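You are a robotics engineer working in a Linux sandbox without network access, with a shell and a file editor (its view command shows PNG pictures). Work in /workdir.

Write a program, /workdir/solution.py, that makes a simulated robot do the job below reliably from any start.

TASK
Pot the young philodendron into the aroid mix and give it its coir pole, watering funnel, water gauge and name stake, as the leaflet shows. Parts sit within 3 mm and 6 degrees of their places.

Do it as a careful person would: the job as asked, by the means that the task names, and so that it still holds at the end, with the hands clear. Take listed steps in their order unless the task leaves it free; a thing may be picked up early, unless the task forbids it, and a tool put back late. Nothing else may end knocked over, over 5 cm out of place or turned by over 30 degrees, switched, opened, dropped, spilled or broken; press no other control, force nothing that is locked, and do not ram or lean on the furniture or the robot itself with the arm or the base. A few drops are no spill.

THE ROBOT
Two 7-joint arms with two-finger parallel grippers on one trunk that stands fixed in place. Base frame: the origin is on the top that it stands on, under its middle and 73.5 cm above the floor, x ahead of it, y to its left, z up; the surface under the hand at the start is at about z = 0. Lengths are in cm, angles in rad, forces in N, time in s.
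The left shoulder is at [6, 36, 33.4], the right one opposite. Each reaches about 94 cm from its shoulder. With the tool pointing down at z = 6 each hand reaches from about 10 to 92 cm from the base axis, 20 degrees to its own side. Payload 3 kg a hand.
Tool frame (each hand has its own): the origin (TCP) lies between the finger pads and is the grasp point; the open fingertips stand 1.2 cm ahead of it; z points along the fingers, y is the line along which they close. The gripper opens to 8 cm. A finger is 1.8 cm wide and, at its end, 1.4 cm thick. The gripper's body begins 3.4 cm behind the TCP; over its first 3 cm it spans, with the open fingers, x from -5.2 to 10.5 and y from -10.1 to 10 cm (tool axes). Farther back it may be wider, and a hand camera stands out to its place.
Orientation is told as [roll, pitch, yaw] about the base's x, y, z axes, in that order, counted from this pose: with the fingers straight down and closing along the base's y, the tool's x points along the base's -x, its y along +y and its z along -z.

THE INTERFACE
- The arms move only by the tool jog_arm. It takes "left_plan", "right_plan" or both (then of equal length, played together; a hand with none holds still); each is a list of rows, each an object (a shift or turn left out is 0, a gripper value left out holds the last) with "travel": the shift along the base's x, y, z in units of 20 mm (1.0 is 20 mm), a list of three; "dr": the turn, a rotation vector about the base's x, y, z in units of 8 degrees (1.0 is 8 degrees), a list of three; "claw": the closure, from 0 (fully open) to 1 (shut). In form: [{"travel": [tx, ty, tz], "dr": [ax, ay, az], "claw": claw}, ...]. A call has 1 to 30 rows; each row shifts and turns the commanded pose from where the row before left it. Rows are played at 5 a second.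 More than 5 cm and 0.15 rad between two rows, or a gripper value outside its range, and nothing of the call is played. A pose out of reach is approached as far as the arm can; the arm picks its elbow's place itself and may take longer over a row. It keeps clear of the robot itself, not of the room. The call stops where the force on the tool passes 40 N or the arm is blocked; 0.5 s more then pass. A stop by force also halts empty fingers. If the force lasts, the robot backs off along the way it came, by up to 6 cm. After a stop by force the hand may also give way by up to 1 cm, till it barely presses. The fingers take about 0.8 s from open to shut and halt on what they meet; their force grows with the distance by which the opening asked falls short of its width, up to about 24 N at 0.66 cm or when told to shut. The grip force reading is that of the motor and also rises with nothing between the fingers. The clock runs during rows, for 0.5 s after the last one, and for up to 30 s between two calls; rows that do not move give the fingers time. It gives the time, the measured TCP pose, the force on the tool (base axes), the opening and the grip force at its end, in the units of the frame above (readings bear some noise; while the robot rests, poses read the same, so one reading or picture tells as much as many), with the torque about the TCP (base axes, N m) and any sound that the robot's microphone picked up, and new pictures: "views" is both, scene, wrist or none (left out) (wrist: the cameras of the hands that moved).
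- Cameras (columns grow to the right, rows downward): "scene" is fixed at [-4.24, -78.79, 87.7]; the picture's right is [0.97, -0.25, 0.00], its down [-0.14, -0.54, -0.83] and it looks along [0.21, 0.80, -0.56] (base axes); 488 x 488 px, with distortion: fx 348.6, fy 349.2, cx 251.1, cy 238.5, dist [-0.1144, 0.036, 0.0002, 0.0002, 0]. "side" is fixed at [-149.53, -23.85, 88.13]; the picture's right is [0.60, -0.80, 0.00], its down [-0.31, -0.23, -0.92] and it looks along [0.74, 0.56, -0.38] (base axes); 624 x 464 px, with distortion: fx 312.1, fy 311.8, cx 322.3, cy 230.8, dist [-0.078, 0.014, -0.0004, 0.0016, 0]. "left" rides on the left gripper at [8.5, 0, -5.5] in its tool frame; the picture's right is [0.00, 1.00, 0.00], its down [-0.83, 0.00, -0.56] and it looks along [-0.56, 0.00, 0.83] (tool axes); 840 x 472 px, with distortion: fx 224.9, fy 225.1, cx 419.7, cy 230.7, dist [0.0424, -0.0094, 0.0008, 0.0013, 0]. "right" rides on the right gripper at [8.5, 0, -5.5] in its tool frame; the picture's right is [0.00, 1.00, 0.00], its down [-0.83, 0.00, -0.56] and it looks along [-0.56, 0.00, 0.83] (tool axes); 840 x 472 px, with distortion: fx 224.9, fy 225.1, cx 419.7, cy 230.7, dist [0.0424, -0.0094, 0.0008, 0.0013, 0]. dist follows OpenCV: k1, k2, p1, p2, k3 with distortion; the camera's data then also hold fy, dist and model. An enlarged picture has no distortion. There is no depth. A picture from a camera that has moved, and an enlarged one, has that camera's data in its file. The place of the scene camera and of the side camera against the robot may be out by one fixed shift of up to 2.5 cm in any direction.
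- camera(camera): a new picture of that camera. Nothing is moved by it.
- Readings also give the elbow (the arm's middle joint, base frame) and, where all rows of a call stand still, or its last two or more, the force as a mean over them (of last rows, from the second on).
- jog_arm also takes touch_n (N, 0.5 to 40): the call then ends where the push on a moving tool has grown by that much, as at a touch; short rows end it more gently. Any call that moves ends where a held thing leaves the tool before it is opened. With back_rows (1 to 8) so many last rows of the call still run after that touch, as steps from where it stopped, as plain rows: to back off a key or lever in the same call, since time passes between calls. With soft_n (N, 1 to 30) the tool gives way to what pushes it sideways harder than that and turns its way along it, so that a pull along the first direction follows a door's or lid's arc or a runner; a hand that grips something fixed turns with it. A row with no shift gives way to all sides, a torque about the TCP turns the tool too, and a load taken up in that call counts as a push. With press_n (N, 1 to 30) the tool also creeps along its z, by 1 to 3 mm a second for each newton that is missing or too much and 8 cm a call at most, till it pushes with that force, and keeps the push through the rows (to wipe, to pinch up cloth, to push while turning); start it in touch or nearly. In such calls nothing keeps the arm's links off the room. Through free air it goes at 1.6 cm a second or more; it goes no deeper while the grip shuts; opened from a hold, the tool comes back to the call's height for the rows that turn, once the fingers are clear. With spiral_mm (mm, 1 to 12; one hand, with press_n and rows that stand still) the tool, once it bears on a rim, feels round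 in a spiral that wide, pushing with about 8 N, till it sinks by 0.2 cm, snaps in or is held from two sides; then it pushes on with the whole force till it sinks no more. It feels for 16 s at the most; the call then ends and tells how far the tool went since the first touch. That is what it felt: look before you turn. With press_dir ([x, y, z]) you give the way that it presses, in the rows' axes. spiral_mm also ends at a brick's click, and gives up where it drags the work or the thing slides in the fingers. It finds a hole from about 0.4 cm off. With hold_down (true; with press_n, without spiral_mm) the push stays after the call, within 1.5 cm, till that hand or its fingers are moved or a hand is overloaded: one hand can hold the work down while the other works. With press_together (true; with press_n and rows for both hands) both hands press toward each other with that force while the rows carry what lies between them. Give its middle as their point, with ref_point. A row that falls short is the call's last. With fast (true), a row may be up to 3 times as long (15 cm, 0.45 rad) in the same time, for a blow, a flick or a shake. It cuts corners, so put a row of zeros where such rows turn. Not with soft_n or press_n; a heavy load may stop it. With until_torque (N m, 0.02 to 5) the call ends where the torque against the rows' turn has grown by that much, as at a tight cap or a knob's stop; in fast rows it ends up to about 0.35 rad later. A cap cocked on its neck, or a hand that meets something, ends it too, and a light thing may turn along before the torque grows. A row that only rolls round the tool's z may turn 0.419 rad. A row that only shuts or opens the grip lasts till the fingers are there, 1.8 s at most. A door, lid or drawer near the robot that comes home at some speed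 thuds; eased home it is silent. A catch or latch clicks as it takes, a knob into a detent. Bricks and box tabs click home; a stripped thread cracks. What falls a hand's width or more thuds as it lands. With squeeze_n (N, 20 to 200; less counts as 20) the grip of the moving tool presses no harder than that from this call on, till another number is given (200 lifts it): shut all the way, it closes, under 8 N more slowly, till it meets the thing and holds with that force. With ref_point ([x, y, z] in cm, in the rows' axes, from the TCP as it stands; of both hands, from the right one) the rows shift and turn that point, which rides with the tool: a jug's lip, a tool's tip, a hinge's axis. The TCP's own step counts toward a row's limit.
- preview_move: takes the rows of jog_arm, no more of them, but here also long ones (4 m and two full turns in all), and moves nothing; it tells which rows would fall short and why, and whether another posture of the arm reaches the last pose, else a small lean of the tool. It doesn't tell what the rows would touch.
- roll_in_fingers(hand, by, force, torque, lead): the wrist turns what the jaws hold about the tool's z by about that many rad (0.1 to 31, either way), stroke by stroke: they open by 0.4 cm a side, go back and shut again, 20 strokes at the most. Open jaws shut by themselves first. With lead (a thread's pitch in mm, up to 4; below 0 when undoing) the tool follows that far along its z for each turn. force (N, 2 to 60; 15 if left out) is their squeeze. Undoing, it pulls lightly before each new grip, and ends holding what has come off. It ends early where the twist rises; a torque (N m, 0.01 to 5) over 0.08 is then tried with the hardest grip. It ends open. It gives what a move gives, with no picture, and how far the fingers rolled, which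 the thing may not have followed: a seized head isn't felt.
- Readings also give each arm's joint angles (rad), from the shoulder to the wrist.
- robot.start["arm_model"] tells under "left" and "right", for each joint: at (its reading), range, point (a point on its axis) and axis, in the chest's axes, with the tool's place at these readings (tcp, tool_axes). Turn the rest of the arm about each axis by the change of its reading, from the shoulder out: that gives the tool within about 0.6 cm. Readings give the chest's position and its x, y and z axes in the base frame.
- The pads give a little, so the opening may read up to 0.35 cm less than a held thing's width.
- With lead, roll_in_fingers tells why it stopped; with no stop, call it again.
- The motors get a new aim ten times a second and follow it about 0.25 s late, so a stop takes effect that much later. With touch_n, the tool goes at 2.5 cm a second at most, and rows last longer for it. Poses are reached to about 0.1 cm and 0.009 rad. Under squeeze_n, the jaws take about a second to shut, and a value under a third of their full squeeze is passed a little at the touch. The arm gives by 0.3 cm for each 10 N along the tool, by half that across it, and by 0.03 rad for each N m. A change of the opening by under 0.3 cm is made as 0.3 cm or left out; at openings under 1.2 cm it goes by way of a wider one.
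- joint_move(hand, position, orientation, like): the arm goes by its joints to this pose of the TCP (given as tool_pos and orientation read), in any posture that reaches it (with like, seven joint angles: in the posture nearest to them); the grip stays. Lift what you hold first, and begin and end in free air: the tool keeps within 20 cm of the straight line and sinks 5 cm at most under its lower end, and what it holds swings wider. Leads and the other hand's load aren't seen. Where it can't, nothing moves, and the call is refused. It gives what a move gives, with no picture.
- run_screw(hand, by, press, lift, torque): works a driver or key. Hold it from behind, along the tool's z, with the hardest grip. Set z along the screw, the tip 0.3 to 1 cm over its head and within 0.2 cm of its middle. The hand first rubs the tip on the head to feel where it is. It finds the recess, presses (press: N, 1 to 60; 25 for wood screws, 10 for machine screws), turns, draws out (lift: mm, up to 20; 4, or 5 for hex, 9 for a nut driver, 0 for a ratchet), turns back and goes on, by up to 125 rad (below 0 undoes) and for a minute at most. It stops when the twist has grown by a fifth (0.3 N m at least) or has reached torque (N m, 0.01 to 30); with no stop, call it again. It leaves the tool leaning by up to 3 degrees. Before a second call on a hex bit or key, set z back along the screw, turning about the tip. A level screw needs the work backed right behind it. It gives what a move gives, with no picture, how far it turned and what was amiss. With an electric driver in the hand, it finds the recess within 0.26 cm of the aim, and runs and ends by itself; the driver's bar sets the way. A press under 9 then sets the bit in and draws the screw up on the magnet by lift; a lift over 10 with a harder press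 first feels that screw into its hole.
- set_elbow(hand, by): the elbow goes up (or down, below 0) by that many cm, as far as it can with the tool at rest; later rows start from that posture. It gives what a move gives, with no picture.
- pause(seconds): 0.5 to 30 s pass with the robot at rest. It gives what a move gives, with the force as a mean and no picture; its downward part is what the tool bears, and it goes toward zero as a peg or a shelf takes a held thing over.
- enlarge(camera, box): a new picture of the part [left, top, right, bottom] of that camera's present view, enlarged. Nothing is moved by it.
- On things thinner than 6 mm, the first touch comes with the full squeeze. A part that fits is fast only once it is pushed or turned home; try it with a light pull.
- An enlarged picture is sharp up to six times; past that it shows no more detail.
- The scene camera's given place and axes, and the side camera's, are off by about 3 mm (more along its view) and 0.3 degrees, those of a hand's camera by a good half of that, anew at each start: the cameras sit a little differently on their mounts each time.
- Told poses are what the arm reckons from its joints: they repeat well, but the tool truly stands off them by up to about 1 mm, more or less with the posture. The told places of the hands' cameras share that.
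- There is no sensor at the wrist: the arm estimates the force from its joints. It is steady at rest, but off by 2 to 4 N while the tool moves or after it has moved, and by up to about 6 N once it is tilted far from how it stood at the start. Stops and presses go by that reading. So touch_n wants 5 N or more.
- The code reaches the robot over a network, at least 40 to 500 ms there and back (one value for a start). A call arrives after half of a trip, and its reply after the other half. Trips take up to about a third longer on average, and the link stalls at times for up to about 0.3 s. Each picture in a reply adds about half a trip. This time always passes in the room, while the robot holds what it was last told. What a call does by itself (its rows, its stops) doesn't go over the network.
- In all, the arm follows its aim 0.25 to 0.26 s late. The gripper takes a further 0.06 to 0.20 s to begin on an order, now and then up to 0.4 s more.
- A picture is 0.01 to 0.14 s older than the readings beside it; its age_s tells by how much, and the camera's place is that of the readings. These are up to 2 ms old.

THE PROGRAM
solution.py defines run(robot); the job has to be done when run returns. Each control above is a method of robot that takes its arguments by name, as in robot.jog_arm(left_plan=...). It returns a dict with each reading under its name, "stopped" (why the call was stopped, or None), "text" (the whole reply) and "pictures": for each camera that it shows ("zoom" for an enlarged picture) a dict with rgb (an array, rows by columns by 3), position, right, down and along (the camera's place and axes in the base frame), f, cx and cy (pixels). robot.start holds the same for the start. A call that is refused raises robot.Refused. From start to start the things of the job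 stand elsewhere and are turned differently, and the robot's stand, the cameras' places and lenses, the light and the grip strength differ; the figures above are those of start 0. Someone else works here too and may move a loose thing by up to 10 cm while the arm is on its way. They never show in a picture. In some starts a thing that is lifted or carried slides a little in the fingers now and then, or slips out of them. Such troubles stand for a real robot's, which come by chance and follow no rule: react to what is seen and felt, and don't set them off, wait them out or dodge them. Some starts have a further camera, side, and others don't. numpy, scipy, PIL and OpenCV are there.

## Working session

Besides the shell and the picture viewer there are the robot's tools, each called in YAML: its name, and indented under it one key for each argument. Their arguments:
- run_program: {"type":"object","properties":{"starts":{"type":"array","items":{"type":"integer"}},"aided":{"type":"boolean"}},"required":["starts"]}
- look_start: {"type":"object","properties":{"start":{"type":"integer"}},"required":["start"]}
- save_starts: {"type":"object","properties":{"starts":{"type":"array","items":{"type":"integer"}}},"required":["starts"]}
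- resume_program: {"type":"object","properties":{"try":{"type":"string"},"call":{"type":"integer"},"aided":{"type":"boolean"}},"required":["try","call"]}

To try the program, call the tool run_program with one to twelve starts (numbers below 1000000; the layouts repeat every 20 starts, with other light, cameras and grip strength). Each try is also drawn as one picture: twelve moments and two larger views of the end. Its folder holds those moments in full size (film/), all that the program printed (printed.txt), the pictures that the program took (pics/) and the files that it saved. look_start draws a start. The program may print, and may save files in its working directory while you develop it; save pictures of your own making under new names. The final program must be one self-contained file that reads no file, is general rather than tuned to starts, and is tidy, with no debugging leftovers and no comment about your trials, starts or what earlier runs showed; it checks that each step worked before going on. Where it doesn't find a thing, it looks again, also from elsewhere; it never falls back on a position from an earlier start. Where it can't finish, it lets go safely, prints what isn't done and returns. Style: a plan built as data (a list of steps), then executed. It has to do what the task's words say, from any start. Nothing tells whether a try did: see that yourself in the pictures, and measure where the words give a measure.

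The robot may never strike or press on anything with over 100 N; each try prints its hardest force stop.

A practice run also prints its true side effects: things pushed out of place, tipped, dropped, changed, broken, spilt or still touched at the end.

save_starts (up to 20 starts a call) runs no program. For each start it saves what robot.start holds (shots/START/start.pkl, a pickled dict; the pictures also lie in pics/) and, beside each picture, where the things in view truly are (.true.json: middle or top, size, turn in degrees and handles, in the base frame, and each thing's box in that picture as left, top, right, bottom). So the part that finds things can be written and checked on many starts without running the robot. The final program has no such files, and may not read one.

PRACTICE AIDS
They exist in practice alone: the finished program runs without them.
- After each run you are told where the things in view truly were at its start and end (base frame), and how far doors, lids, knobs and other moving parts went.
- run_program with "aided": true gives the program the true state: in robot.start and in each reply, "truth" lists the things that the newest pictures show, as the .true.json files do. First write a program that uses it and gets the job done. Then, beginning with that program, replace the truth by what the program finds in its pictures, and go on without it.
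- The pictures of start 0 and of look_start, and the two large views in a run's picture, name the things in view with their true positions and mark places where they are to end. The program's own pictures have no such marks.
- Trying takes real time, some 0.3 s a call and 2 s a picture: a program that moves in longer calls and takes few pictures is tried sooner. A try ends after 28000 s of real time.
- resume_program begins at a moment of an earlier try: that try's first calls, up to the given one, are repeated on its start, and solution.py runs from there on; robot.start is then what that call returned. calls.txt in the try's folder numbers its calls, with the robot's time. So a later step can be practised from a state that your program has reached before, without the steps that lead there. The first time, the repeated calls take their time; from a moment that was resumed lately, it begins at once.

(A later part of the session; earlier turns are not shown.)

```bash
cd /workdir; cat dev/src/1_geometry.py dev/src/2_shapes.py
```

```text
"""Pots a young philodendron and fits its water gauge, name stake, coir pole and funnel.

Lengths are in cm and angles in rad. A pose is a 4 x 4 matrix; a stance is the tool's
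[x, y, z, roll, pitch, yaw], with the yaw counted on past half a turn as the wrist does.
"""
import contextlib
import copy
import functools
import itertools
import math
from collections import deque, namedtuple

import cv2
import numpy as np
from scipy.spatial.transform import Rotation

DEG = math.pi / 180
FINGERS_DOWN = np.diag([-1.0, 1.0, -1.0, 1.0])


class Trouble(Exception):
    """A try at a step did not work out."""


class Hopeless(Exception):
    """The job can't be finished."""


# ---------------------------------------------------------------- geometry

def pose(x=0.0, y=0.0, z=0.0, roll=0.0, pitch=0.0, yaw=0.0):
    matrix = np.eye(4)
    matrix[:3, :3] = Rotation.from_euler('xyz', [roll, pitch, yaw]).as_matrix()
    matrix[:3, 3] = x, y, z
    return matrix


def nudge(step):
    """The pose of a shift and a rotation vector."""
    matrix = np.eye(4)
    matrix[:3, :3] = cv2.Rodrigues(np.array(step[3:], float))[0]
    matrix[:3, 3] = step[:3]
    return matrix


def inverse(matrix):
    return np.linalg.inv(matrix)


def moved(matrix, points):
    """Points carried by a pose, or by each of a stack of poses."""
    return points @ np.swapaxes(matrix[..., :3, :3], -1, -2) + matrix[..., None, :3, 3]


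def tilt(matrix):
    return math.acos(np.clip(matrix[2, 2], -1, 1))


def heading(matrix):
    return math.atan2(matrix[1, 0] - matrix[0, 1], matrix[0, 0] + matrix[1, 1])


def wrapped(angle, around=0.0):
    return (angle - around + math.pi) % math.tau - math.pi + around


def apart(a, b):
    return float(np.linalg.norm(a[:3, 3] - b[:3, 3]))


def tool_poses(stances):
    stances = np.atleast_2d(stances)
    matrices = np.tile(np.eye(4), (len(stances), 1, 1))
    matrices[:, :3, :3] = Rotation.from_euler('xyz', stances[:, 3:]).as_matrix()
    matrices[:, :3, 3] = stances[:, :3]
    return matrices @ FINGERS_DOWN


def gulf(a, b):
    """The largest difference between two stances, a turn counted at 10 cm from its axis."""
    return (np.abs(a - b) * (1, 1, 1, 10, 10, 10)).max()


def raised(stance, by):
    return stance + np.array([0, 0, by, 0, 0, 0])


def backed(stances, by):
    """Stances drawn back along the fingers."""
    return stances - by * np.pad(tool_poses(stances)[:, :3, 2], ((0, 0), (0, 3))).reshape(stances.shape)


def lattice(low, high, spacing):
    """Points on the faces of a box."""
    axes = [np.linspace(a, b, max(2, math.ceil((b - a) / spacing) + 1)) for a, b in zip(low, high)]
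    points = np.stack(np.meshgrid(*axes), -1).reshape(-1, 3)
    return points[(np.isclose(points, low) | np.isclose(points, high)).any(1)]


# ---------------------------------------------------------------- the things

Piece = namedtuple('Piece', 'colour points bulk sharp', defaults=(True,))

# A grip: the point held, how far ahead of the TCP it lies, the tool's headings and its liked, least
# and most pitch (degrees, in the thing's axes), the opening to come and go with, the width held,
# and how far the thing twists between the pads as it is lifted.
Grip = namedtuple('Grip', 'point ahead headings pitches opening release width twist', defaults=(0,))

ANY_HEADING = tuple(range(0, 360, 15))


class Shape:
    """A thing as convex pieces, with z up from its foot.

    Its mark is a colour and a radius to spot it by. Falls are the headings it can tip over to, each with
    the angle it comes to rest at, and rescues are the grips for then. It rocks back upright from a lean of
    so many degrees. Blur is the least slide between the fingers that a picture can tell. A hollow thing
    goes over a peg.
    """

    def __init__(self, name, pieces, mark=None, grips=(), falls=(), rescues=(), rocks=0, blur=0.1,
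                 is_round=False, is_soft=False, is_hollow=False):
        self.name, self.pieces, self.mark, self.blur = name, pieces, mark, blur
        self.grips, self.falls, self.rescues, self.rocks = grips, falls, rescues, rocks
        self.is_round, self.is_soft, self.is_hollow = is_round, is_soft, is_hollow
        self.points = np.concatenate([piece.points for piece in pieces])
        self.middle = (self.points.min(0) + self.points.max(0)) / 2

    def above(self, height):
        """The shape without what lies under a height."""
        pieces = [piece._replace(points=np.maximum(piece.points, (-99, -99, height)))
                  for piece in self.pieces if piece.points[:, 2].max() > height]
        return Shape(self.name, pieces, self.mark, is_round=self.is_round)

    def skin(self):
        halves = [np.split(piece.points, 2) for piece in self.pieces]
        return np.concatenate([np.linspace(*pair, 7).reshape(-1, 3) for pair in halves])


def drum(colour, low, high, radius, top_radius=None, at=(0.0, 0.0)):
    """An upright cylinder or cone; a disc where low and high are the same."""
    top_radius = top_radius or radius
    turn = np.linspace(0, math.tau, 48 if radius > 3 else 32, endpoint=False)
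    rings = [np.stack([at[0] + r * np.cos(turn), at[1] + r * np.sin(turn), np.full(len(turn), h)], 1)
             for h, r in sorted({(low, radius), (high, top_radius)})]
    bulk = [(*at, low + (high - low) * t, radius + (top_radius - radius) * t)
            for t in np.linspace(0, 1, math.ceil((high - low) / 2) + 1)]
    return Piece(colour, np.concatenate(rings), np.array(bulk))


def block(colour, low, high, size, at=(0.0, 0.0)):
    corners = np.array([(at[0] + sx * size[0] / 2, at[1] + sy * size[1] / 2, h)
                        for h in sorted({low, high}) for sx in (-1, 1) for sy in (-1, 1)])
    bulk = np.unique(lattice(corners.min(0), corners.max(0), 2.0), axis=0)
    return Piece(colour, corners, np.c_[bulk, np.full(len(bulk), 0.2)])


def stalk(start, end, radius):
    ring = drum('stalk', 0, 0, radius).points[::4]
    bulk = np.c_[np.linspace(start, end, 4), np.full(4, radius)]
    return Piece('stalk', np.r_[ring + start, ring + end], bulk)


def leaf(base, tip, side, arch):
    along = np.linspace(0, 1, 12)[:, None] ** 1.3
    rib = base + along * np.subtract(tip, base) + np.sin(math.pi * along) * arch
    half = np.abs(np.sin(math.pi * along ** 0.61)) ** 0.85 * side
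    rim = np.concatenate([rib + half, (rib - half)[1:-1]])
    return Piece('leaf', rim, np.c_[rim[1::2], np.full(len(rim[1::2]), 0.3)])


SOIL_HEIGHT = 8.53
BOARD_THICKNESS = 0.9

PLANTER = Shape('planter', (
    drum('glaze', 0, 9.08, 6.5, 7.5)._replace(sharp=False),
    drum('rim', 9.08, 9.08, 7.5),
    drum('soil', 9.1, 9.1, 6.98),
    drum('hole', 8.5, 8.5, 2.31, at=(0, -3.1)),
    drum('white', SOIL_HEIGHT, SOIL_HEIGHT, 0.96, at=(4.8, 1.6)),
    drum('hole', SOIL_HEIGHT, SOIL_HEIGHT, 0.61, at=(4.8, 1.6)),
    block('white', SOIL_HEIGHT, SOIL_HEIGHT, (1.73, 0.95), at=(-4.7, 1.2)),
    block('hole', SOIL_HEIGHT, SOIL_HEIGHT, (1.21, 0.46), at=(-4.7, 1.2)),
    drum('green', 8.5, 8.93, 2.0, at=(0, 3.4)),
    drum('green', 8.93, 10.85, 0.7, at=(0, 3.4)),
), ('soil', 5.0))

PLANT = Shape('philodendron', (
    drum('pot', 0, 4.74, 1.97, 2.38),
    drum('soil', 4.74, 4.74, 2.24),
    stalk((0.03, -0.25, 4.6), (-0.04, -0.1, 9.63), 0.32),
    leaf((-0.01, -1.69, 9.4), (-1.05, -5.8, 9.86), (1.64, -0.56, 0.06), (-0.27, -0.07, 0.04)),
    leaf((1.24, -0.92, 10.47), (4.65, -3.28, 10.91), (0.89, 1.37, 0.01), (0.24, -0.11, 0.34)),
    leaf((-1.23, -0.62, 10.88), (-5.38, -1.94, 12.36), (0.46, -1.65, 0.02), (-0.12, 0.1, 0.55)),
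    leaf((0.13, -0.34, 12.73), (0.62, -3.57, 15.13), (1.27, 0.19, 0.07), (-0.06, 0.02, 0.44)),
), ('leaf', 2.5), (
    Grip((0.25, -1.5, 13.7), 0, (282,), (10, -5, 20), 4.4, 4.0, 2.6, -5.5),
    Grip((0.25, -1.5, 13.7), 0, (102,), (-10, -20, 5), 4.4, 4.0, 2.6, -5.5),
    Grip((0.25, -1.5, 13.7), 0, (282, 102), (10, -50, 50), 4.4, 4.0, 2.6, -5.5),
), falls=((35, 86), (80, 86), (125, 86), (180, 72), (230, 70), (292, 70), (345, 72)), rescues=(
    Grip((0, -0.2, 6.2), 0.5, ANY_HEADING, (85, 55, 95), 3.2, 4.0, 0.6),
), rocks=18, is_soft=True)

GAUGE = Shape('water gauge', (
    drum('white', 0, 2.66, 0.59),
    drum('white', 2.66, 3.47, 1.01),
    drum('clear', 3.47, 7.5, 0.81),
    drum('red', 4.26, 4.87, 0.5),
), ('red', 0.5), (
    Grip((0, 0, 6.4), 0, ANY_HEADING, (10, -50, 55), 4.0, 3.0, 1.6),
), falls=((0, 93),), rescues=(
    Grip((0, 0, 5.5), 0, ANY_HEADING, (70, -105, 105), 3.6, 3.0, 1.6),
), is_round=True)

STAKE = Shape('name stake', (
    block('bamboo', 0, 5.0, (1.2, 0.42)),
    block('bamboo', 5.0, 7.1, (3.5, 0.42)),
), ('bamboo', 1.0), (
    Grip((-0.45, 0, 6.2), 0, (0, 180), (20, -55, 60), 2.4, 1.6, 0.42),
), falls=((0, 76), (90, 90)), rescues=(
    Grip((-0.5, 0, 6.0), 0, (0, 180), (-35, -105, 105), 3.0, 1.6, 0.42),
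    Grip((0, 0, 6.05), 0, (90, 270), (70, -105, 105), 5.4, 4.8, 3.6),
), blur=0.35)

POLE = Shape('pole section', (
    drum('coir', 0, 6.95, 2.15),
    drum('clay', 6.95, 6.95, 2.14),
    drum('green', 6.95, 8.86, 0.7),
), ('coir', 2.0), (
    Grip((0, 0, 5.9), 0, ANY_HEADING, (10, -55, 55), 6.8, 5.6, 4.2),
), falls=((0, 90),), rescues=(
    Grip((0, 0, 5.0), 0, ANY_HEADING, (70, -105, 105), 6.8, 5.6, 4.2),
), rocks=15, is_round=True, is_hollow=True)

FUNNEL = Shape('funnel', (
    drum('hole', 0, 0, 0.75),
    drum('green', 0, 2.45, 1.58),
    drum('green', 2.45, 4.79, 1.6, 2.58),
    drum('shade', 4.79, 4.79, 2.26),
), ('green', 2.0), (
    Grip((0, 0, 1.85), 0, ANY_HEADING, (0, -5, 5), 7.4, 7.0, 3.2),
    Grip((0, 0, 4.7), 0.35, ANY_HEADING, (15, -50, 50), 7.6, 6.6, 5.15),
), falls=((0, 78), (0, 180)), rescues=(
    Grip((0, 0, 4.6), 0, ANY_HEADING, (60, -105, 105), 7.6, 6.6, 5.15),
    Grip((0, 0, 1.2), 0, ANY_HEADING, (150, 135, 165), 5.6, 5.0, 3.2),
), rocks=15, is_round=True, is_hollow=True)

HOLDER = Shape('stake holder', (block('wood', 0, 2.55, (5.0, 3.0)),), ('wood', 1.5))
REST = Shape('drilled block', (block('wood', 0, 2.55, (4.0, 4.0)), drum('hole', 2.55, 2.55, 0.7)), ('wood', 1.5))
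BOARD = Shape('board', (block('board', 0, 0, (88.0, 32.5)),))
LEAFLET_SLOPE = 60 * DEG
LEAFLET = Shape('leaflet', (
    Piece('white', moved(pose(roll=LEAFLET_SLOPE), block('white', 0, 0, (42.4, 30.6), at=(0, 15.3)).points), None),
))
PLANTER_TOP = Shape('planter top', PLANTER.pieces[1:2])
IN_HOLDER = pose(z=0.4)
HOLDER_DEPTH = 2.15


class Seat(namedtuple('Seat', 'base offset depth')):
    """A place on another thing, and how deep a part goes in or on there."""

    @property
    def at(self):
        return self.base.at @ self.offset


class Thing:
    """A shape, the pose of its foot and, if it has one, its seat."""

    def __init__(self, shape, at, seat=None):
        self.shape, self.at, self.seat = shape, at, seat

    @property
    def points(self):
        return moved(self.at, self.shape.points)

    @property
    def middle(self):
        return moved(self.at, self.shape.middle[None])[0]

    @property
    def is_sunk(self):
        """Whether it sits in a hole or over a peg."""
        return self.seat is not None and self.seat.depth > 0

    @property
    def showing(self):
        """The shape without what is sunk in its seat."""
        return self.shape.above(self.seat.depth) if self.is_sunk and not self.shape.is_hollow else self.shape

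    @property
    def fallen(self):
        return tilt(self.at) > 10 * DEG

    def misfit(self):
        """How far the thing is off its seat, where 1 is the most that is let pass."""
        off = inverse(self.seat.at) @ self.at
        shift = moved(off, self.shape.middle[None])[0] - self.shape.middle
        turn = 0 if self.shape.is_round else abs(heading(off))
        return max(math.hypot(*shift[:2]) / 0.45, abs(shift[2]) / 0.35, tilt(off) / (5 * DEG), turn / (4 * DEG))

    def hides(self, other, eye):
        """Whether this thing would be in front, where it and another show at the same spot."""
        if self.seat and self.seat.base is other:
            return True
        if other.seat and other.seat.base is self:
            return False
        return np.linalg.norm(self.middle - eye) < np.linalg.norm(other.middle - eye)

    def columns(self):
        """Rows of x, y, top and radius: what a hand coming from above has to miss."""
        bulk = np.concatenate([piece.bulk for piece in self.shape.pieces])
        points = moved(self.at, bulk[:, :3])
        points[:, 2] += bulk[:, 3] * math.sin(tilt(self.at))
        return np.c_[points, bulk[:, 3]]


# ---------------------------------------------------------------- the plan

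# A step: the part, what it goes on, its place in that thing's axes, and how deep it goes in or on.
Step = namedtuple('Step', 'part shape base offset depth')

PLAN = (
    Step('philodendron', PLANT, 'planter', pose(0, -3.12, 5.6), 2.9),
    Step('water gauge', GAUGE, 'planter', pose(4.8, 1.6, 5.8), 2.75),
    Step('name stake', STAKE, 'planter', pose(-4.7, 1.2, 5.6), 2.95),
    Step('first pole section', POLE, 'planter', pose(0, 3.4, 9.0), 2.0),
    Step('second pole section', POLE, 'first pole section', pose(z=7.0), 2.0),
    Step('third pole section', POLE, 'second pole section', pose(z=7.0), 2.0),
    Step('funnel', FUNNEL, 'third pole section', pose(z=7.0), 2.0),
)
```

```bash
cd /workdir; cat dev/src/3_vision.py; cat dev/src/x_cfg.py dev/src/x_drop.py dev/src/x_spy.py
```

```text
# ---------------------------------------------------------------- seeing

# Logs of red / green, blue / green and brightness, each against the board's; then their spreads.
COLOURS = {
    'board': (0.00, -0.01, -0.10, 0.012, 0.025, 0.35),
    'table': (0.26, -0.24, -0.15, 0.02, 0.03, 0.30),
    'wood': (0.255, -0.185, -0.20, 0.025, 0.04, 0.38),
    'bamboo': (0.205, -0.24, -0.15, 0.03, 0.06, 0.38),
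    'white': (0.07, 0.08, 0.05, 0.028, 0.03, 0.38),
    'clear': (0.04, 0.06, -0.20, 0.04, 0.03, 0.25),
    'red': (0.59, 0.05, -0.42, 0.18, 0.05, 0.30),
    'coir': (0.29, -0.18, -1.10, 0.05, 0.07, 0.32),
    'clay': (0.38, -0.16, -0.96, 0.045, 0.05, 0.36),
    'pot': (0.21, -0.045, -1.05, 0.07, 0.06, 0.42),
    'soil': (0.26, -0.02, -0.95, 0.10, 0.075, 0.45),
    'hole': (0.17, 0.03, -1.60, 0.08, 0.12, 0.60),
    'leaf': (-0.50, -0.73, -1.05, 0.16, 0.30, 0.38),
    'stalk': (-0.16, -0.56, -1.27, 0.07, 0.15, 0.30),
    'green': (-0.30, -0.19, -0.87, 0.085, 0.07, 0.40),
    'shade': (-0.43, -0.26, -1.40, 0.12, 0.08, 0.35),
    'rim': (-0.42, 0.16, -0.27, 0.085, 0.03, 0.25),
    'glaze': (-0.19, 0.02, -0.58, 0.07, 0.03, 0.28),
}
UNSEEN = 0.2


def camera_pose(picture):
    matrix = np.eye(4)
    matrix[:3, :3] = np.stack([picture['right'], picture['down'], picture['along']], 1)
    matrix[:3, 3] = picture['position']
    return matrix


def fill(canvas, pixels, value):
    """Paints the convex hull of some pixels and gives the indices of its corners."""
    pixels = np.clip(pixels, -4000, 4000).astype(np.float32)
    corners = cv2.convexHull(pixels, returnPoints=False)[:, 0]
    cv2.fillConvexPoly(canvas, np.round(pixels[corners] * 16).astype(np.int32), value, shift=4)
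    return corners


class View:
    """An enlarged picture from a hand's camera."""

    def __init__(self, picture, hand):
        self.hand = hand
        self.camera = hand.tool @ hand.lens
        self.focal = picture['f']
        self.centre = np.array([picture['cx'], picture['cy']])
        self.rgb = picture['rgb'].astype(np.float32)
        self.likenesses = {}
        self.hidden = np.zeros(self.rgb.shape[:2], np.uint8)
        for low, high in hand_boxes(hand.width)[:5]:
            corners = lattice(np.maximum(low, (-9, -99, -6)), high, 99)
            fill(self.hidden, self.pixels(moved(inverse(hand.lens), corners)), 1)
        self.hidden = cv2.dilate(self.hidden, np.ones((5, 5), np.uint8), iterations=1 + int(self.focal / 300))

    def pixels(self, points):
        """Where points given in the camera's axes show."""
        return points[..., :2] / np.maximum(points[..., 2:], 0.5) * self.focal + self.centre

    def cover(self, things):
        """This view without the part that these things take up."""
        view = copy.copy(self)
        view.likenesses = {}
        for thing in things:
            seen = inverse(self.camera) @ thing.at
            mask = np.zeros_like(self.hidden)
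            for piece in thing.showing.pieces:
                points = moved(seen, piece.points)
                if points[:, 2].min() > 1:
                    fill(mask, self.pixels(points), 1)
            view.hidden = view.hidden | cv2.dilate(mask, np.ones((7, 7), np.uint8))
        return view

    def shows(self, points):
        """The share of some points that is in the picture and not hidden."""
        pixels = np.round(self.pixels(moved(inverse(self.camera), points))).astype(int)
        pixels = pixels[((pixels >= 0) & (pixels < self.hidden.shape[::-1])).all(1)]
        return (self.hidden[pixels[:, 1], pixels[:, 0]] == 0).sum() / len(points)

    def learn_board_colour(self, top):
        """Takes the middle of what is grey-green among some points as the board's colour, if enough of it shows."""
        top = moved(inverse(self.camera), top)
        within = np.zeros_like(self.hidden)
        if (top[:, 2] > 3).any():
            fill(within, self.pixels(top[top[:, 2] > 3]), 1)
        logs = np.log(cv2.GaussianBlur(self.rgb, (0, 0), 2.0) + 5)[within > self.hidden][::4]
        tint = logs[:, (0, 2)] - logs[:, 1:2]
        middle, wide = np.array([-0.04, -0.16]), np.array([0.11, 0.14])
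        for _ in range(3):
            near = (np.abs(tint - middle) < wide).all(1)
            if near.sum() < 6000:
                return
            middle, wide = np.median(tint[near], axis=0), np.array([0.03, 0.05])
        self.hand.board_colour = np.median(logs[near], axis=0)

    def paint(self, shape, seen, corner=(0, 0), size=None, shrink=1):
        """A map of which piece shows where (counted from 1), and each piece's outline."""
        eye = inverse(seen)[2, 3]
        order = sorted(range(len(shape.pieces)), key=lambda i: (
            shape.pieces[i].colour != 'clear', i if shape.pieces[i].points[-1, 2] < eye else 99 - i))
        labels = np.zeros(self.hidden.shape if size is None else size[::-1], np.uint8)
        outlines = {}
        for i in order:
            points = shape.pieces[i].points
            pixels = (self.pixels(moved(seen, points)) + 0.5) / shrink - 0.5 - corner
            outlines[i] = points[fill(labels, pixels, i + 1)]
        return labels, outlines

    def ray(self, pixel, height):
        """The point at a height that shows at a pixel."""
        way = self.camera[:3, :3] @ np.r_[(pixel - self.centre) / self.focal, 1]
        return self.camera[:3, 3] + way * (height - self.camera[2, 3]) / min(way[2], -0.05)

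    def likeness(self, colour, shrink):
        """For each pixel of the shrunk picture, how well the colour explains it, from 0 to 1."""
        if shrink not in self.likenesses:
            small = cv2.resize(cv2.GaussianBlur(self.rgb, (0, 0), 1.0), None, fx=1 / shrink, fy=1 / shrink,
                               interpolation=cv2.INTER_AREA)
            logs = np.log(small + 5) - self.hand.board_colour
            tint = np.dstack([logs[..., 0] - logs[..., 1], logs[..., 2] - logs[..., 1], logs.mean(2)])
            odds = np.array([-np.log(model[3:]).sum() - 4 * np.log1p((((tint - model[:3]) / model[3:]) ** 2).sum(2) / 5)
                             for model in COLOURS.values()])
            maps = np.exp(0.4 * (odds - odds.max(0))).astype(np.float32)
            maps[:, cv2.resize(self.hidden, small.shape[1::-1], interpolation=cv2.INTER_NEAREST) > 0] = UNSEEN
            self.likenesses[shrink] = dict(zip(COLOURS, maps))
        return self.likenesses[shrink][colour]

    def spots(self, colour, radius, level):
        """Pixels at the middle of patches of a colour that are about that wide, the clearest first."""
        size = radius * self.focal / (self.camera[2, 3] - level - 3)
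        shrink = 2 if size < 20 else 4
        likeness = self.likeness(colour, shrink)
        near, far = (cv2.GaussianBlur(likeness, (0, 0), k * size / shrink) for k in (0.6, 2.0))
        patch = near - far
        window = np.ones((2 * int(size / shrink) + 1,) * 2, np.uint8)
        rows, columns = np.nonzero((patch == cv2.dilate(patch, window)) & (patch > 0.1))
        order = np.argsort(-patch[rows, columns])
        return np.c_[columns, rows][order] * shrink + (shrink - 1) / 2

    def match(self, shape, at, slack):
        """How well the colours show a shape within slack (cm) of a pose, and where they show it best."""
        seen = inverse(self.camera) @ at
        points = moved(seen, shape.points)
        if points[:, 2].min() < 1.5:
            return 0.0, at
        scale = self.focal / points[:, 2].mean()
        pixels = self.pixels(points)
        shrink = 2 if np.ptp(pixels, axis=0).max() < 200 else 4
        band, play = max(2, round(0.5 * scale / shrink)), math.ceil(slack * scale / shrink)
        limit = np.array(self.hidden.shape[::-1])
        if (pixels.max(0) < 0).any() or (pixels.min(0) > limit).any():
            return 0.0, at
        pixels = np.clip(pixels, -limit, 2 * limit)
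        corner = np.floor(pixels.min(0) / shrink).astype(int) - band - 1
        size = np.ceil(pixels.max(0) / shrink).astype(int) + band + 2 - corner
        labels = self.paint(shape, seen, corner, size, shrink)[0]
        around = (cv2.dilate(labels, np.ones((2 * band + 1,) * 2, np.uint8)) > 0) & (labels == 0)
        colours = [piece.colour for piece in shape.pieces]
        crop = np.array([[1, 0, play - corner[0]], [0, 1, play - corner[1]]], float)
        scores, weights = np.zeros((2 * play + 1,) * 2), 1e-6
        for colour in set(colours):
            inside = np.array([False] + [other == colour for other in colours])[labels]
            if inside.sum() > 3:
                template = (inside / inside.sum() - around / max(1, around.sum())).astype(np.float32)
                part = cv2.warpAffine(self.likeness(colour, shrink), crop, (size + 2 * play).tolist(),
                                      flags=cv2.INTER_NEAREST, borderValue=UNSEEN)
                scores += math.sqrt(inside.sum()) * cv2.matchTemplate(part, template, cv2.TM_CCORR)
                weights += math.sqrt(inside.sum())
        shift = np.array(np.unravel_index(scores.argmax(), scores.shape)[::-1]) - play
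        middle = moved(at, shape.middle[None])[0]
        step = self.ray(self.pixels(moved(seen, shape.middle[None])[0]) + shift * shrink, middle[2]) - middle
        return scores.max() / weights, pose(*step) @ at

    def contour(self, shape, seen):
        """Points of the thing on the edges that should show, with their pixels and normals."""
        labels, outlines = self.paint(shape, seen)
        colours = np.array([''] + [piece.colour for piece in shape.pieces])
        rank = np.zeros(len(colours), int)
        rank[np.array(list(outlines)) + 1] = np.arange(1, len(colours))
        size = np.array(labels.shape[::-1])
        found = []
        for i, corners in outlines.items():
            if not shape.pieces[i].sharp or len(corners) < 3:
                continue
            ring = np.r_[corners, corners[:1]]
            sides = np.diff(self.pixels(moved(seen, ring)), axis=0)
            lengths = np.linalg.norm(sides, axis=1) + 1e-9
            ends = np.cumsum(lengths)
            along = np.linspace(0, ends[-1], int(np.clip(ends[-1] / 5, 24, 150)), endpoint=False) + 0.1
            side = np.minimum(np.searchsorted(ends, along), len(ends) - 1)
            share = 1 - (ends[side] - along) / lengths[side]
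            points = ring[side] + share[:, None] * (ring[side + 1] - ring[side])
            pixels = self.pixels(moved(seen, points))
            normals = sides[side][:, ::-1] * (1, -1) / lengths[side, None]
            keep = ((pixels > 4) & (pixels < size - 5)).all(1)
            points, pixels, normals = points[keep], pixels[keep], normals[keep]
            inner, outer = (np.round(pixels + step * normals).astype(int).T[::-1] for step in (-1.5, 2.5))
            inside, outside = labels[tuple(inner)], labels[tuple(outer)]
            keep = (inside == i + 1) & (rank[outside] < rank[i + 1]) & (colours[outside] != colours[i + 1])
            keep &= self.hidden[tuple(outer)] + self.hidden[tuple(inner)] == 0
            found.append(np.c_[points, pixels, normals][keep])
        return np.split(np.concatenate(found + [np.zeros((0, 7))]), (3, 5), axis=1)

    def edges(self, pixels, normals, reach):
        """How far out along each normal the picture's edge lies, and how clear it is."""
        step = max(0.5, reach / 8)
        across = np.arange(-13, 14) * step
        tangents = normals[:, ::-1] * (1, -1)
        spots = (pixels[:, None, None] + across[:, None, None] * normals[:, None, None]
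                 + np.arange(-3, 4)[:, None] * max(1.0, step * 0.7) * tangents[:, None, None])
        spots = spots.reshape(len(pixels), -1, 2).astype(np.float32)
        smooth = cv2.GaussianBlur(self.rgb, (0, 0), max(0.7, step * 0.7))
        profile = cv2.remap(smooth, spots, None, cv2.INTER_LINEAR, borderMode=cv2.BORDER_REPLICATE)
        profile = np.log(profile.reshape(len(pixels), len(across), 7, 3).mean(2) + 25)
        change = sum(weight * (profile[:, 4 + k:23 + k] - profile[:, 4 - k:23 - k])
                     for k, weight in ((1, 0.3), (2, 0.35), (3, 0.2), (4, 0.1)))
        grey = change.mean(2, keepdims=True)
        strength = np.sqrt(grey[..., 0] ** 2 + 3 * ((change - grey) ** 2).sum(2))
        middle = strength[:, 1:-1]
        peaks = middle * ((middle >= strength[:, :-2]) & (middle >= strength[:, 2:]))
        best = (peaks * np.exp(-0.5 * (across[5:-5] / (0.7 * reach)) ** 2)).argmax(1)
        rows = np.arange(len(pixels))
        before, peak, after = (strength[rows, best + k] for k in range(3))
        offset = across[5 + best] + step * np.clip(0.5 * (after - before) / (2 * peak - before - after + 1e-6), -1, 1)
        clarity = peaks[rows, best]
        return offset, clarity ** 2 / (clarity ** 2 + 0.08 ** 2)


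Fit = namedtuple('Fit', 'values support')


def fit_edges(view, shape, seen, values, spread, reach=0.35, rounds=6):
    """Moves a model's outline onto the edges in a picture.

    seen(values) is the pose of the shape in the camera's axes. The values are held near their
    first guess by their spread. Edges are sought within reach (cm), then ever closer.
    """
    first, values, spread = np.array(values, float), np.array(values, float), np.array(spread, float)
    support = 0.0
    for turn in range(rounds):
        points, pixels, normals = view.contour(shape, seen(values))
        if len(points) < 5:
            return Fit(values, 0.0)
        scale = view.focal / np.median(moved(seen(values), points)[:, 2])
        span = max(4.0, scale * max(0.09, reach * 0.6 ** turn))
        offsets, weights = view.edges(pixels, normals, span)
        trials = [view.pixels(moved(seen(values + 1e-4 * unit), points)) for unit in np.eye(len(values))]
        slopes = np.einsum('knd,nd->nk', (np.array(trials) - pixels) / 1e-4, normals)
        change = np.zeros(len(values))
        for widen in (3, 2, 1.5, 1, 1, 1):
            trust = weights / (1 + (4 * (offsets - slopes @ change) / (span * widen)) ** 2) ** 1.5
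            rows = slopes * (4 * trust / span ** 2)[:, None]
            normal = rows.T @ slopes + np.diag(spread ** -2.0)
            change = np.linalg.solve(normal, rows.T @ offsets + (first - values) / spread ** 2)
        values += change
        support = float(trust.mean())
    return Fit(values, support)


def turned(shape, at, turn):
    """A pose turned about the shape's middle by a rotation vector in the base's axes."""
    middle = pose(*moved(at, shape.middle[None])[0])
    return middle @ nudge([0, 0, 0, *turn]) @ inverse(middle) @ at


def tipped(shape, at, angle):
    """A pose tipped further, or back, till it leans by an angle."""
    axis = np.cross((0, 0, 1), at[:3, 2])
    return turned(shape, at, axis * (angle - tilt(at)) / (np.linalg.norm(axis) + 1e-9))


def grounded(shape, at, level):
    return pose(z=level - moved(at, shape.points)[:, 2].min()) @ at


def by_score(trials):
    return sorted(trials, key=lambda trial: -trial[0])


def search(view, shape, spot, level, fallen=False):
    """The likeliest poses, with their scores, for a standing or fallen shape whose mark shows at a spot."""
    marked = np.concatenate([piece.points for piece in shape.pieces if piece.colour == shape.mark[0]])
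    trials = []
    for side, angle in shape.falls if fallen else [(0, 0)]:
        ring = []
        for yaw in ANY_HEADING if angle % 180 or not shape.is_round else [0]:
            at = grounded(shape, pose(pitch=angle * DEG, yaw=yaw * DEG) @ pose(yaw=-side * DEG), level)
            mark = moved(at, marked).mean(0)
            ring.append(view.match(shape, pose(*(view.ray(spot, mark[2]) - mark)) @ at, 1.0 + shape.mark[1] * 0.6))
        peaks = [trial for i, trial in enumerate(ring) if trial[0] >= max(ring[i - 1][0], ring[i + 1 - len(ring)][0])]
        trials += by_score(peaks)[:3 if fallen else 1]
    axes = np.eye(3) if fallen and shape.is_soft else np.eye(3)[2:] * (fallen or not shape.is_round)
    for _, at in by_score(trials)[:4]:
        best = view.match(shape, at, 0.8)
        for step in (10, 10, 5, 5, 2.5) if fallen else (7, 3.5):
            for turn in np.r_[axes, -axes] * step * DEG:
                best = by_score([best, view.match(shape, grounded(shape, turned(shape, best[1], turn), level), 0.8)])[0]
        yield best


def locate(view, shape, at, spread, reach=0.35):
    """Refines a pose by the edges; spread is its doubt along and about the base's axes."""
    foot = pose(*at[:3, 3])
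    rest = inverse(foot) @ at
    if shape.is_round and tilt(at) < 10 * DEG:
        spread = (*spread[:5], 0)
    fit = fit_edges(view, shape, lambda values: inverse(view.camera) @ foot @ nudge(values) @ rest,
                    np.zeros(6), np.maximum(spread, 1e-4), reach)
    return fit.support, foot @ nudge(fit.values) @ rest


def locate_held(view, shape, at, width):
    """Refines the pose, in the tool's axes, of a thing that can slide and swing between the pads.

    A soft thing is drawn together from its own width, which is allowed for and then left out. A thin
    one shows only its edge, which tells nothing of a swing. A large slide has to show clearly.
    """
    def seen(values):
        return inverse(view.hand.lens) @ np.diag([1, values[6], 1, 1]) @ shifted(values[:6])

    def shifted(values):
        return plumb @ nudge(values) @ inverse(plumb) @ at

    down = -view.hand.tool[2, :3]
    plumb = pose(pitch=math.atan2(down[0], down[2]))
    squash, spread, kept = 1.0, (0.3, 0.05, 0.3, 0.01, 0.1, 0.01, 1e-4), (1, 0, 1, 0, 1, 0)
    guesses = [(slide, 0) for slide in (0, 0.5, 1, 1.5, 2, 2.5)]
    if shape.is_soft:
        squash, spread = min(1.0, 1.13 * view.hand.width / width), (0.3, 0.15, 0.3, 0.1, 0.12, 0.15, 0.1)
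    if view.hand.width < 0.55:
        spread, kept = (0.1, 0.05, 0.3, 0.01, 1e-4, 0.01, 1e-4), (0, 0, 1, 0, 0, 0)
    else:
        guesses += [(slide, swing) for slide, size in ((0, 0.12), (0.5, 0.25), (1.5, 0.15)) for swing in (size, -size)]
    still, best = (fit_edges(view, shape, seen, [0] * 6 + [squash], np.multiply(spread, [free] * 6 + [1]), reach=0.25)
                   for free in (0.1, 1))
    for slide, swing in guesses:
        fit = fit_edges(view, shape, seen, [0, 0, slide, 0, swing, 0, squash], spread, reach=0.5, rounds=7)
        if fit.support > best.support + 0.04:
            best = fit_edges(view, shape, seen, fit.values, spread, reach=0.25)
    slid = shifted(best.values[:6] * kept)
    return best.support, slid if apart(slid, at) < 0.3 or best.support > 1.4 * still.support else at

DROP_PARTS = ['philodendron']
SKIP = ['water gauge', 'name stake', 'first pole section', 'second pole section', 'third pole section', 'funnel']
SEED = 'a'


# ---- practice drops (dev only)
import random
DROP = DROP_PARTS.copy()
_glide, _carry, _do = Hand.glide, Job.carry, Job.do
def carry(self, move, name):
    global CURRENT
    CURRENT = name
    return _carry(self, move, name)
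def glide(self, goal, pace=None, **options):
    start = self.stance
    if self.load and CURRENT in DROP and np.linalg.norm((goal - start)[:2]) > 6:
        DROP.remove(CURRENT)
        rnd = random.Random(repr(SPY.start['left_tool_pos']) + CURRENT + SEED)
        way = goal - start
        n = np.linalg.norm(way[:2]); centre = SPY.bench.planter.at[:2, 3]
        far = [t for t in np.linspace(0.05, 1, 20) if np.linalg.norm((start + t * way)[:2] - centre) > 11] or [0.05]
        t = rnd.choice(far)
        _glide(self, start + way * max(0.0, t - 4 / n), pace)
        step = (way[:3] / n * 1.0).tolist()
        self.jog([{'travel': step}, {'travel': step, 'claw': max(0, 1 - (self.width + 1.2) / 8)}, {'travel': step}, {'travel': step}, {'travel': step}])
        self.jog([{'claw': 1.0}] * 2)
        print('DEV dropped', CURRENT, self.stance[:3])
        return 'the held thing left the tool'
    return _glide(self, goal, pace, **options)
def do(self, step):
    if step.part in SKIP: return
    try: _do(self, step)
    except Hopeless as e: print('HOPELESS', step.part, e); self.let_go(); SKIP.append(step.part)
Hand.glide, Job.carry, Job.do = glide, carry, do
_review = Scout.review
def execute(self, plan):
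    self.scout.find_planter()
    for step in plan: self.do(step)
Job.execute = execute


# ================================================================ DEV ONLY
import pickle, time, traceback
NAMES = {'planter': ('planter', (0, 0, 5.5)), 'philodendron': ('philodendron', (-0.33, -1.83, 7.6)),
         'water gauge': ('gauge', (0, 0, 3.9)), 'name stake': ('stake', (0, 0, 3.55)),
         'pole section': ('pole', (0, 0, 4.5)), 'funnel': ('funnel', (0, 0, 2.4)), 'board': ('board', (0, 0, 0.9))}
LOG = open('log.txt', 'w')
def log(*a):
    print('[%d p%d]' % (SPY.calls, SPY.n), *a, file=LOG, flush=True)
np.set_printoptions(precision=2, suppress=True, linewidth=200)


class Spy:
    def __init__(self, robot):
        self.robot = robot; self.start = robot.start; self.Refused = robot.Refused
        self.truth = list(robot.start.get('truth', [])); self.tag = ''; self.n = 0; self.last = robot.start; self.calls = 0
        self.hands = {}
    def __getattr__(self, name):
        def call(**kw):
            out = getattr(self.robot, name)(**kw)
            self.calls += 1
            side = 'left' if 'left_plan' in kw or kw.get('hand') == 'left' else 'right'
            if name in ('jog_arm', 'joint_move'):
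                log(name[:3], side[0], len(kw.get(side + '_plan', [])), np.array(out[side + '_tool_pos']), (np.array(out[side + '_orientation']) / DEG).round(1), 'w', out[side + '_gripper_width'], 'F', out[side + '_force'], (out.get('stopped') or '')[:75])
            for line in out['text'].split('\n'):
                if line.startswith('heard'): log('   >>', line[:150])
            if 'left_tool_pos' in out: self.last = out
            if out.get('pictures'):
                self.truth = out.get('truth', [])
                for c, pic in out['pictures'].items():
                    self.n += 1
                    f = 'd%03d_%s' % (self.n, self.tag)
                    cv2.imwrite(f + '.png', pic['rgb'][..., ::-1])
                    meta = {k: v for k, v in pic.items() if k != 'rgb'}
                    h = self.hands.get(kw.get('camera'))
                    pickle.dump(dict(meta=meta, truth=self.truth, side=kw.get('camera'), box=kw.get('box'),
                                     hand=h and dict(mount=h.lens, correction=np.eye(4), board_colour=h.board_colour, load=h.load and (h.load.shape.name, h.load.at)),
                                     bench=self.bench.board and [(t.shape.name, t.at, t.seat and t.seat.depth, t in self.bench.fitted.values()) for t in self.bench.things() + [self.bench.board] if t],
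                                     reading={k: v for k, v in self.last.items() if k not in ('pictures', 'truth', 'arm_model')}), open(f + '.pkl', 'wb'))
            return out
        return call
    def error(self, shape, at):
        if shape.name not in NAMES or not self.truth: return ''
        key, c = NAMES[shape.name]
        centre = moved(at, np.array([c]))[0]
        found = [t for t in self.truth if key in t['name']]
        if not found: return 'no truth'
        t = min(found, key=lambda t: np.linalg.norm(centre - t['centre']))
        return 'err %s tilt %.1f/%s' % (centre - t['centre'], tilt(at) / DEG, t['tilt']) + ('' if shape.is_round else ' yaw %.1f/%s' % (heading(at) / DEG, t['yaw']))


def wrap(owner, name, before=None, after=None):
    old = getattr(owner, name) if not isinstance(owner, dict) else owner[name]
    def new(*a, **k):
        if before: before(*a, **k)
        t0 = time.process_time()
        out = old(*a, **k)
        if after: after(out, time.process_time() - t0, *a, **k)
        return out
    if isinstance(owner, dict): owner[name] = new
    else: setattr(owner, name, new)


def tag(text): SPY.tag = text
def short(shape): return NAMES.get(shape.name, (shape.name.split()[-1],))[0]
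wrap(Scout, '__init__', after=lambda o, t, s, r: (SPY.hands.update({h.side: h for h in s.hands}), setattr(SPY, 'bench', s.bench)))
wrap(Scout, 'look_down', before=lambda s, h, *a: tag('survey_' + h.side))
wrap(Hand, 'calibrate', before=lambda h: tag('pads_' + h.side), after=lambda o, t, h: (tag('survey_' + h.side), log('calibrated', h.calibrated, h.lens[:3, 3])))
wrap(Scout, 'find_planter', after=lambda o, t, s: log('planter', SPY.error(PLANTER, s.bench.planter.at), 'board', SPY.error(BOARD, s.bench.board.at)))
wrap(Scout, 'take_stock', after=lambda o, t, s, *a: log('stock %.1fs' % t, *['\n      %s %s %s' % (short(x.shape), x.middle, SPY.error(x.shape, x.at)) for x in s.bench.loose]))
wrap(Scout, 'sight', before=lambda s, h, th, *a, **k: tag(('base_' if h.load else 'sight_') + short(th.shape)))
wrap(Scout, 'recognise', after=lambda o, t, s, v, th, *a, **k: log('SIGHT', short(th.shape), o, th.at[:3, 3], SPY.error(th.shape, th.at), 'misfit %.2f' % th.misfit() if th.seat else ''))
wrap(Scout, 'review', before=lambda s, p: log('REVIEW', len(p)))
wrap(globals(), 'confirm', after=lambda o, t, v, sh, *a, **k: log('    confirm', sh.name, '%.2f' % o[0], o[1][:3, 3], 'tilt %.0f' % (tilt(o[1]) / DEG)))
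wrap(globals(), 'locate_held', after=lambda o, t, v, sh, at, *a, **k: log('    held fit %.2f' % o[0], 'foot', (o[1] - at)[:3, 3], 'swing %.1f' % (tilt(inverse(at) @ o[1]) / DEG), 'before', SPY.error(sh, v.hand.tool @ at)))
wrap(Hand, 'see_load', before=lambda h, *a, **k: tag('held_' + short(h.load.shape)), after=lambda o, t, h, *a, **k: h.load and log('HELD slid %.2f' % o, SPY.error(h.load.shape, h.tool @ h.load.at)))
wrap(Job, 'lower', after=lambda o, t, h, home, d: log('LOWER', short(h.load.shape), 'gap %.2f' % o, (h.stance - home)[:2]))
Job.lower = staticmethod(Job.lower)
def _grasp(m):
    o = m.grasp; th = m.thing
    return '%s %s tilt %.0f at %s grip %d %s %s -> %s %s %s' % (m.hand.side, short(th.shape), tilt(th.at) / DEG, th.middle, (th.shape.grips + th.shape.rescues).index(o.grip), o.pick[:3].round(), (o.pick[3:] / DEG).round(), short(m.seat.base.shape) + '%.0f' % (tilt(m.seat.at) / DEG), o.place[:3].round(), (o.place[3:] / DEG).round())
wrap(Bench, 'next_move', after=lambda o, t, *a: log('GRASP %.0fs' % t, o and _grasp(o)))
wrap(Bench, 'shove', after=lambda o, t, b, hs, th: log('SHOVE %.0fs' % t, short(th.shape), th.middle, o and (o[0].side, o[1][:3], (o[1][3:] / DEG).round(), o[2][:3])))
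_print = print
def print(*a, **k):
    if 'file' in k: return _print(*a, **k)
    log('PRINT', *a); SAID.append(' '.join(map(str, a)))
SAID = []
_run = run
def run(robot):
    global SPY
    SPY = Spy(robot)
    try: _run(SPY)
    finally: _print(len(SAID) - 1, 'troubles;', SAID and SAID[-1][:150], 'calls', SPY.calls, 't', SPY.last['time'], 'cpu %.0f' % time.process_time())
```

```bash
cd /workdir; for s in 36 23; do echo == $s; grep -n "PRINT\|left the tool\|limit at" runs/032_start$s/log.txt | cut -c1-230; done
```

```text
== 36
104:[27 p4] PRINT philodendron: it is no longer where it was
535:[275 p43] jog r 9 [ 32.97 -10.95  23.36] [ 0.1 20.3 45.2] w 2.32 F [0.4, 0.7, 0.5] stopped in row 9 (right hand): the held thing left the tool; the commanded 
537:[275 p43] PRINT first pole section: the right hand was stopped: stopped in row 9 (right hand): the held thing left the tool; the commanded pose is now the measured one
576:[305 p48] jog r 9 [49.9  -4.39 23.7 ] [-0.2 20.3 14.8] w 2.4 F [0.9, 0.1, 0.0] stopped in row 9 (right hand): the held thing left the tool; the commanded 
578:[305 p48] PRINT first pole section: the right hand was stopped: stopped in row 9 (right hand): the held thing left the tool; the commanded pose is now the measured one
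818:[508 p82] jog r 17 [ 40.81 -22.72  41.33] [-0.4 15.1 -0.3] w 3.9 F [0.1, 0.8, -0.1] stopped in row 17 (right hand): the held thing left the tool; the commanded
820:[508 p82] PRINT funnel: the right hand was stopped: stopped in row 17 (right hand): the held thing left the tool; the commanded pose is now the measured one
893:[571 p91] jog r 6 [ 37.99 -21.54   9.43] [-0.1 15.3  0.1] w 4.06 F [2.2, 0.9, 1.2] stopped in row 6 (right hand): the held thing left the tool; the commanded 
894:[571 p91] PRINT funnel: the right hand was stopped: stopped in row 6 (right hand): the held thing left the tool; the commanded pose is now the measured one
968:[628 p100] PRINT All parts are in their places.
== 23
230:[121 p22] jog l 8 [46.67 16.96 20.  ] [   0.   30. -150.] w 0.0 F [-0.7, -0.4, -1.1] stopped in row 7 (left hand): the held thing left the tool; the commanded p
232:[121 p22] PRINT water gauge: the left hand was stopped: stopped in row 7 (left hand): the held thing left the tool; the commanded pose is now the measured one
687:[426 p75] PRINT All parts are in their places.
```

```bash
cd /workdir; sed -n '535,542p;576,582p;818,824p;893,900p' runs/032_start36/log.txt | cut -c1-200; grep -h "left the tool" runs/*/log.txt | grep jog | awk '{for(i=1;i<=NF;i++) if($i=="w") print $(i+1)}' | tr '\n' ' '
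```

```text
[275 p43] jog r 9 [ 32.97 -10.95  23.36] [ 0.1 20.3 45.2] w 2.32 F [0.4, 0.7, 0.5] stopped in row 9 (right hand): the held thing left the tool; the commanded 
[275 p43]    >> heard: thud
[275 p43] PRINT first pole section: the right hand was stopped: stopped in row 9 (right hand): the held thing left the tool; the commanded pose is now the measured one
[279 p43] jog r 7 [ 32.92 -10.91  38.03] [ 0.2 20.1 45.3] w 0.0 F [1.1, 0.2, -0.9] 
[280 p43] jog r 12 [56.96 -3.64 37.94] [-0.5 34.5 -0.3] w 0.0 F [-0.3, 0.5, 2.4] 
[281 p43] jog r 1 [56.81 -3.65 38.05] [ 0.2 34.1  0.2] w 0.0 F [0.7, 0.9, 1.9] 
[282 p43] jog r 2 [56.82 -3.65 38.04] [ 0.2 34.1  0.2] w 8.0 F [0.7, 0.9, 2.0] 
[284 p44]     confirm pole section 0.64 [ 31.88 -23.54   0.89] tilt 0
[305 p48] jog r 9 [49.9  -4.39 23.7 ] [-0.2 20.3 14.8] w 2.4 F [0.9, 0.1, 0.0] stopped in row 9 (right hand): the held thing left the tool; the commanded 
[305 p48]    >> heard: thud
[305 p48] PRINT first pole section: the right hand was stopped: stopped in row 9 (right hand): the held thing left the tool; the commanded pose is now the measured one
[309 p48] jog r 7 [49.93 -4.41 38.01] [-0.2 20.3 14.8] w 0.0 F [1.1, 0.9, 1.1] 
[310 p48] jog r 9 [28.83 -7.59 38.02] [ 0.1 34.   0.1] w 0.0 F [0.6, -0.6, 2.1] 
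[311 p48] jog r 1 [28.86 -7.59 38.01] [ 0.1 34.1  0.2] w 0.0 F [0.6, -0.5, 2.0] 
[312 p48] jog r 2 [28.97 -7.67 38.01] [ 0.1 34.2  0.2] w 8.0 F [1.1, -0.5, 1.6] 
[508 p82] jog r 17 [ 40.81 -22.72  41.33] [-0.4 15.1 -0.3] w 3.9 F [0.1, 0.8, -0.1] stopped in row 17 (right hand): the held thing left the tool; the commanded
[508 p82]    >> heard: thud
[508 p82] PRINT funnel: the right hand was stopped: stopped in row 17 (right hand): the held thing left the tool; the commanded pose is now the measured one
[512 p82] jog r 7 [ 52.   -14.51  41.23] [ 0.  34.   0.1] w 0.0 F [0.5, 0.3, 1.2] 
[513 p82] jog r 6 [ 51.93 -14.58  31.09] [ 0.  34.1  0.1] w 0.0 F [1.6, 0.4, 1.5] 
[514 p82] jog r 2 [ 51.93 -14.58  31.1 ] [ 0.  34.1  0.1] w 7.96 F [1.7, 0.3, 1.4] 
[516 p83]     confirm funnel 0.07 [ 45.12 -22.43   0.89] tilt 0
[571 p91] jog r 6 [ 37.99 -21.54   9.43] [-0.1 15.3  0.1] w 4.06 F [2.2, 0.9, 1.2] stopped in row 6 (right hand): the held thing left the tool; the commanded 
[571 p91] PRINT funnel: the right hand was stopped: stopped in row 6 (right hand): the held thing left the tool; the commanded pose is now the measured one
[575 p91] jog r 9 [ 37.96 -21.55  29.98] [-0.1 15.2  0.1] w 0.0 F [0.9, 0.6, -0.8] 
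[576 p91] jog r 6 [ 35.03 -24.56  30.04] [ 0.4 34.3  0.4] w 0.0 F [0.2, 2.0, 1.0] 
[577 p91] jog r 1 [ 35.04 -24.53  29.99] [-0.3 34.3 -0.5] w 0.0 F [0.3, 1.5, 1.0] 
[578 p91] jog r 2 [ 34.96 -24.47  29.97] [-0.3 34.3 -0.4] w 8.0 F [-0.6, 1.5, 1.1] 
[580 p92]     confirm funnel 0.67 [ 37.6  -22.14   0.89] tilt 0
[580 p92] stock 0.4s 
3.14 2.64 0.0 0.0 3.55 2.27 1.92 1.78 2.7 3.09 1.42 0.0 0.0 1.2 0.0 2.32 2.4 3.9 4.06 3.67 
```

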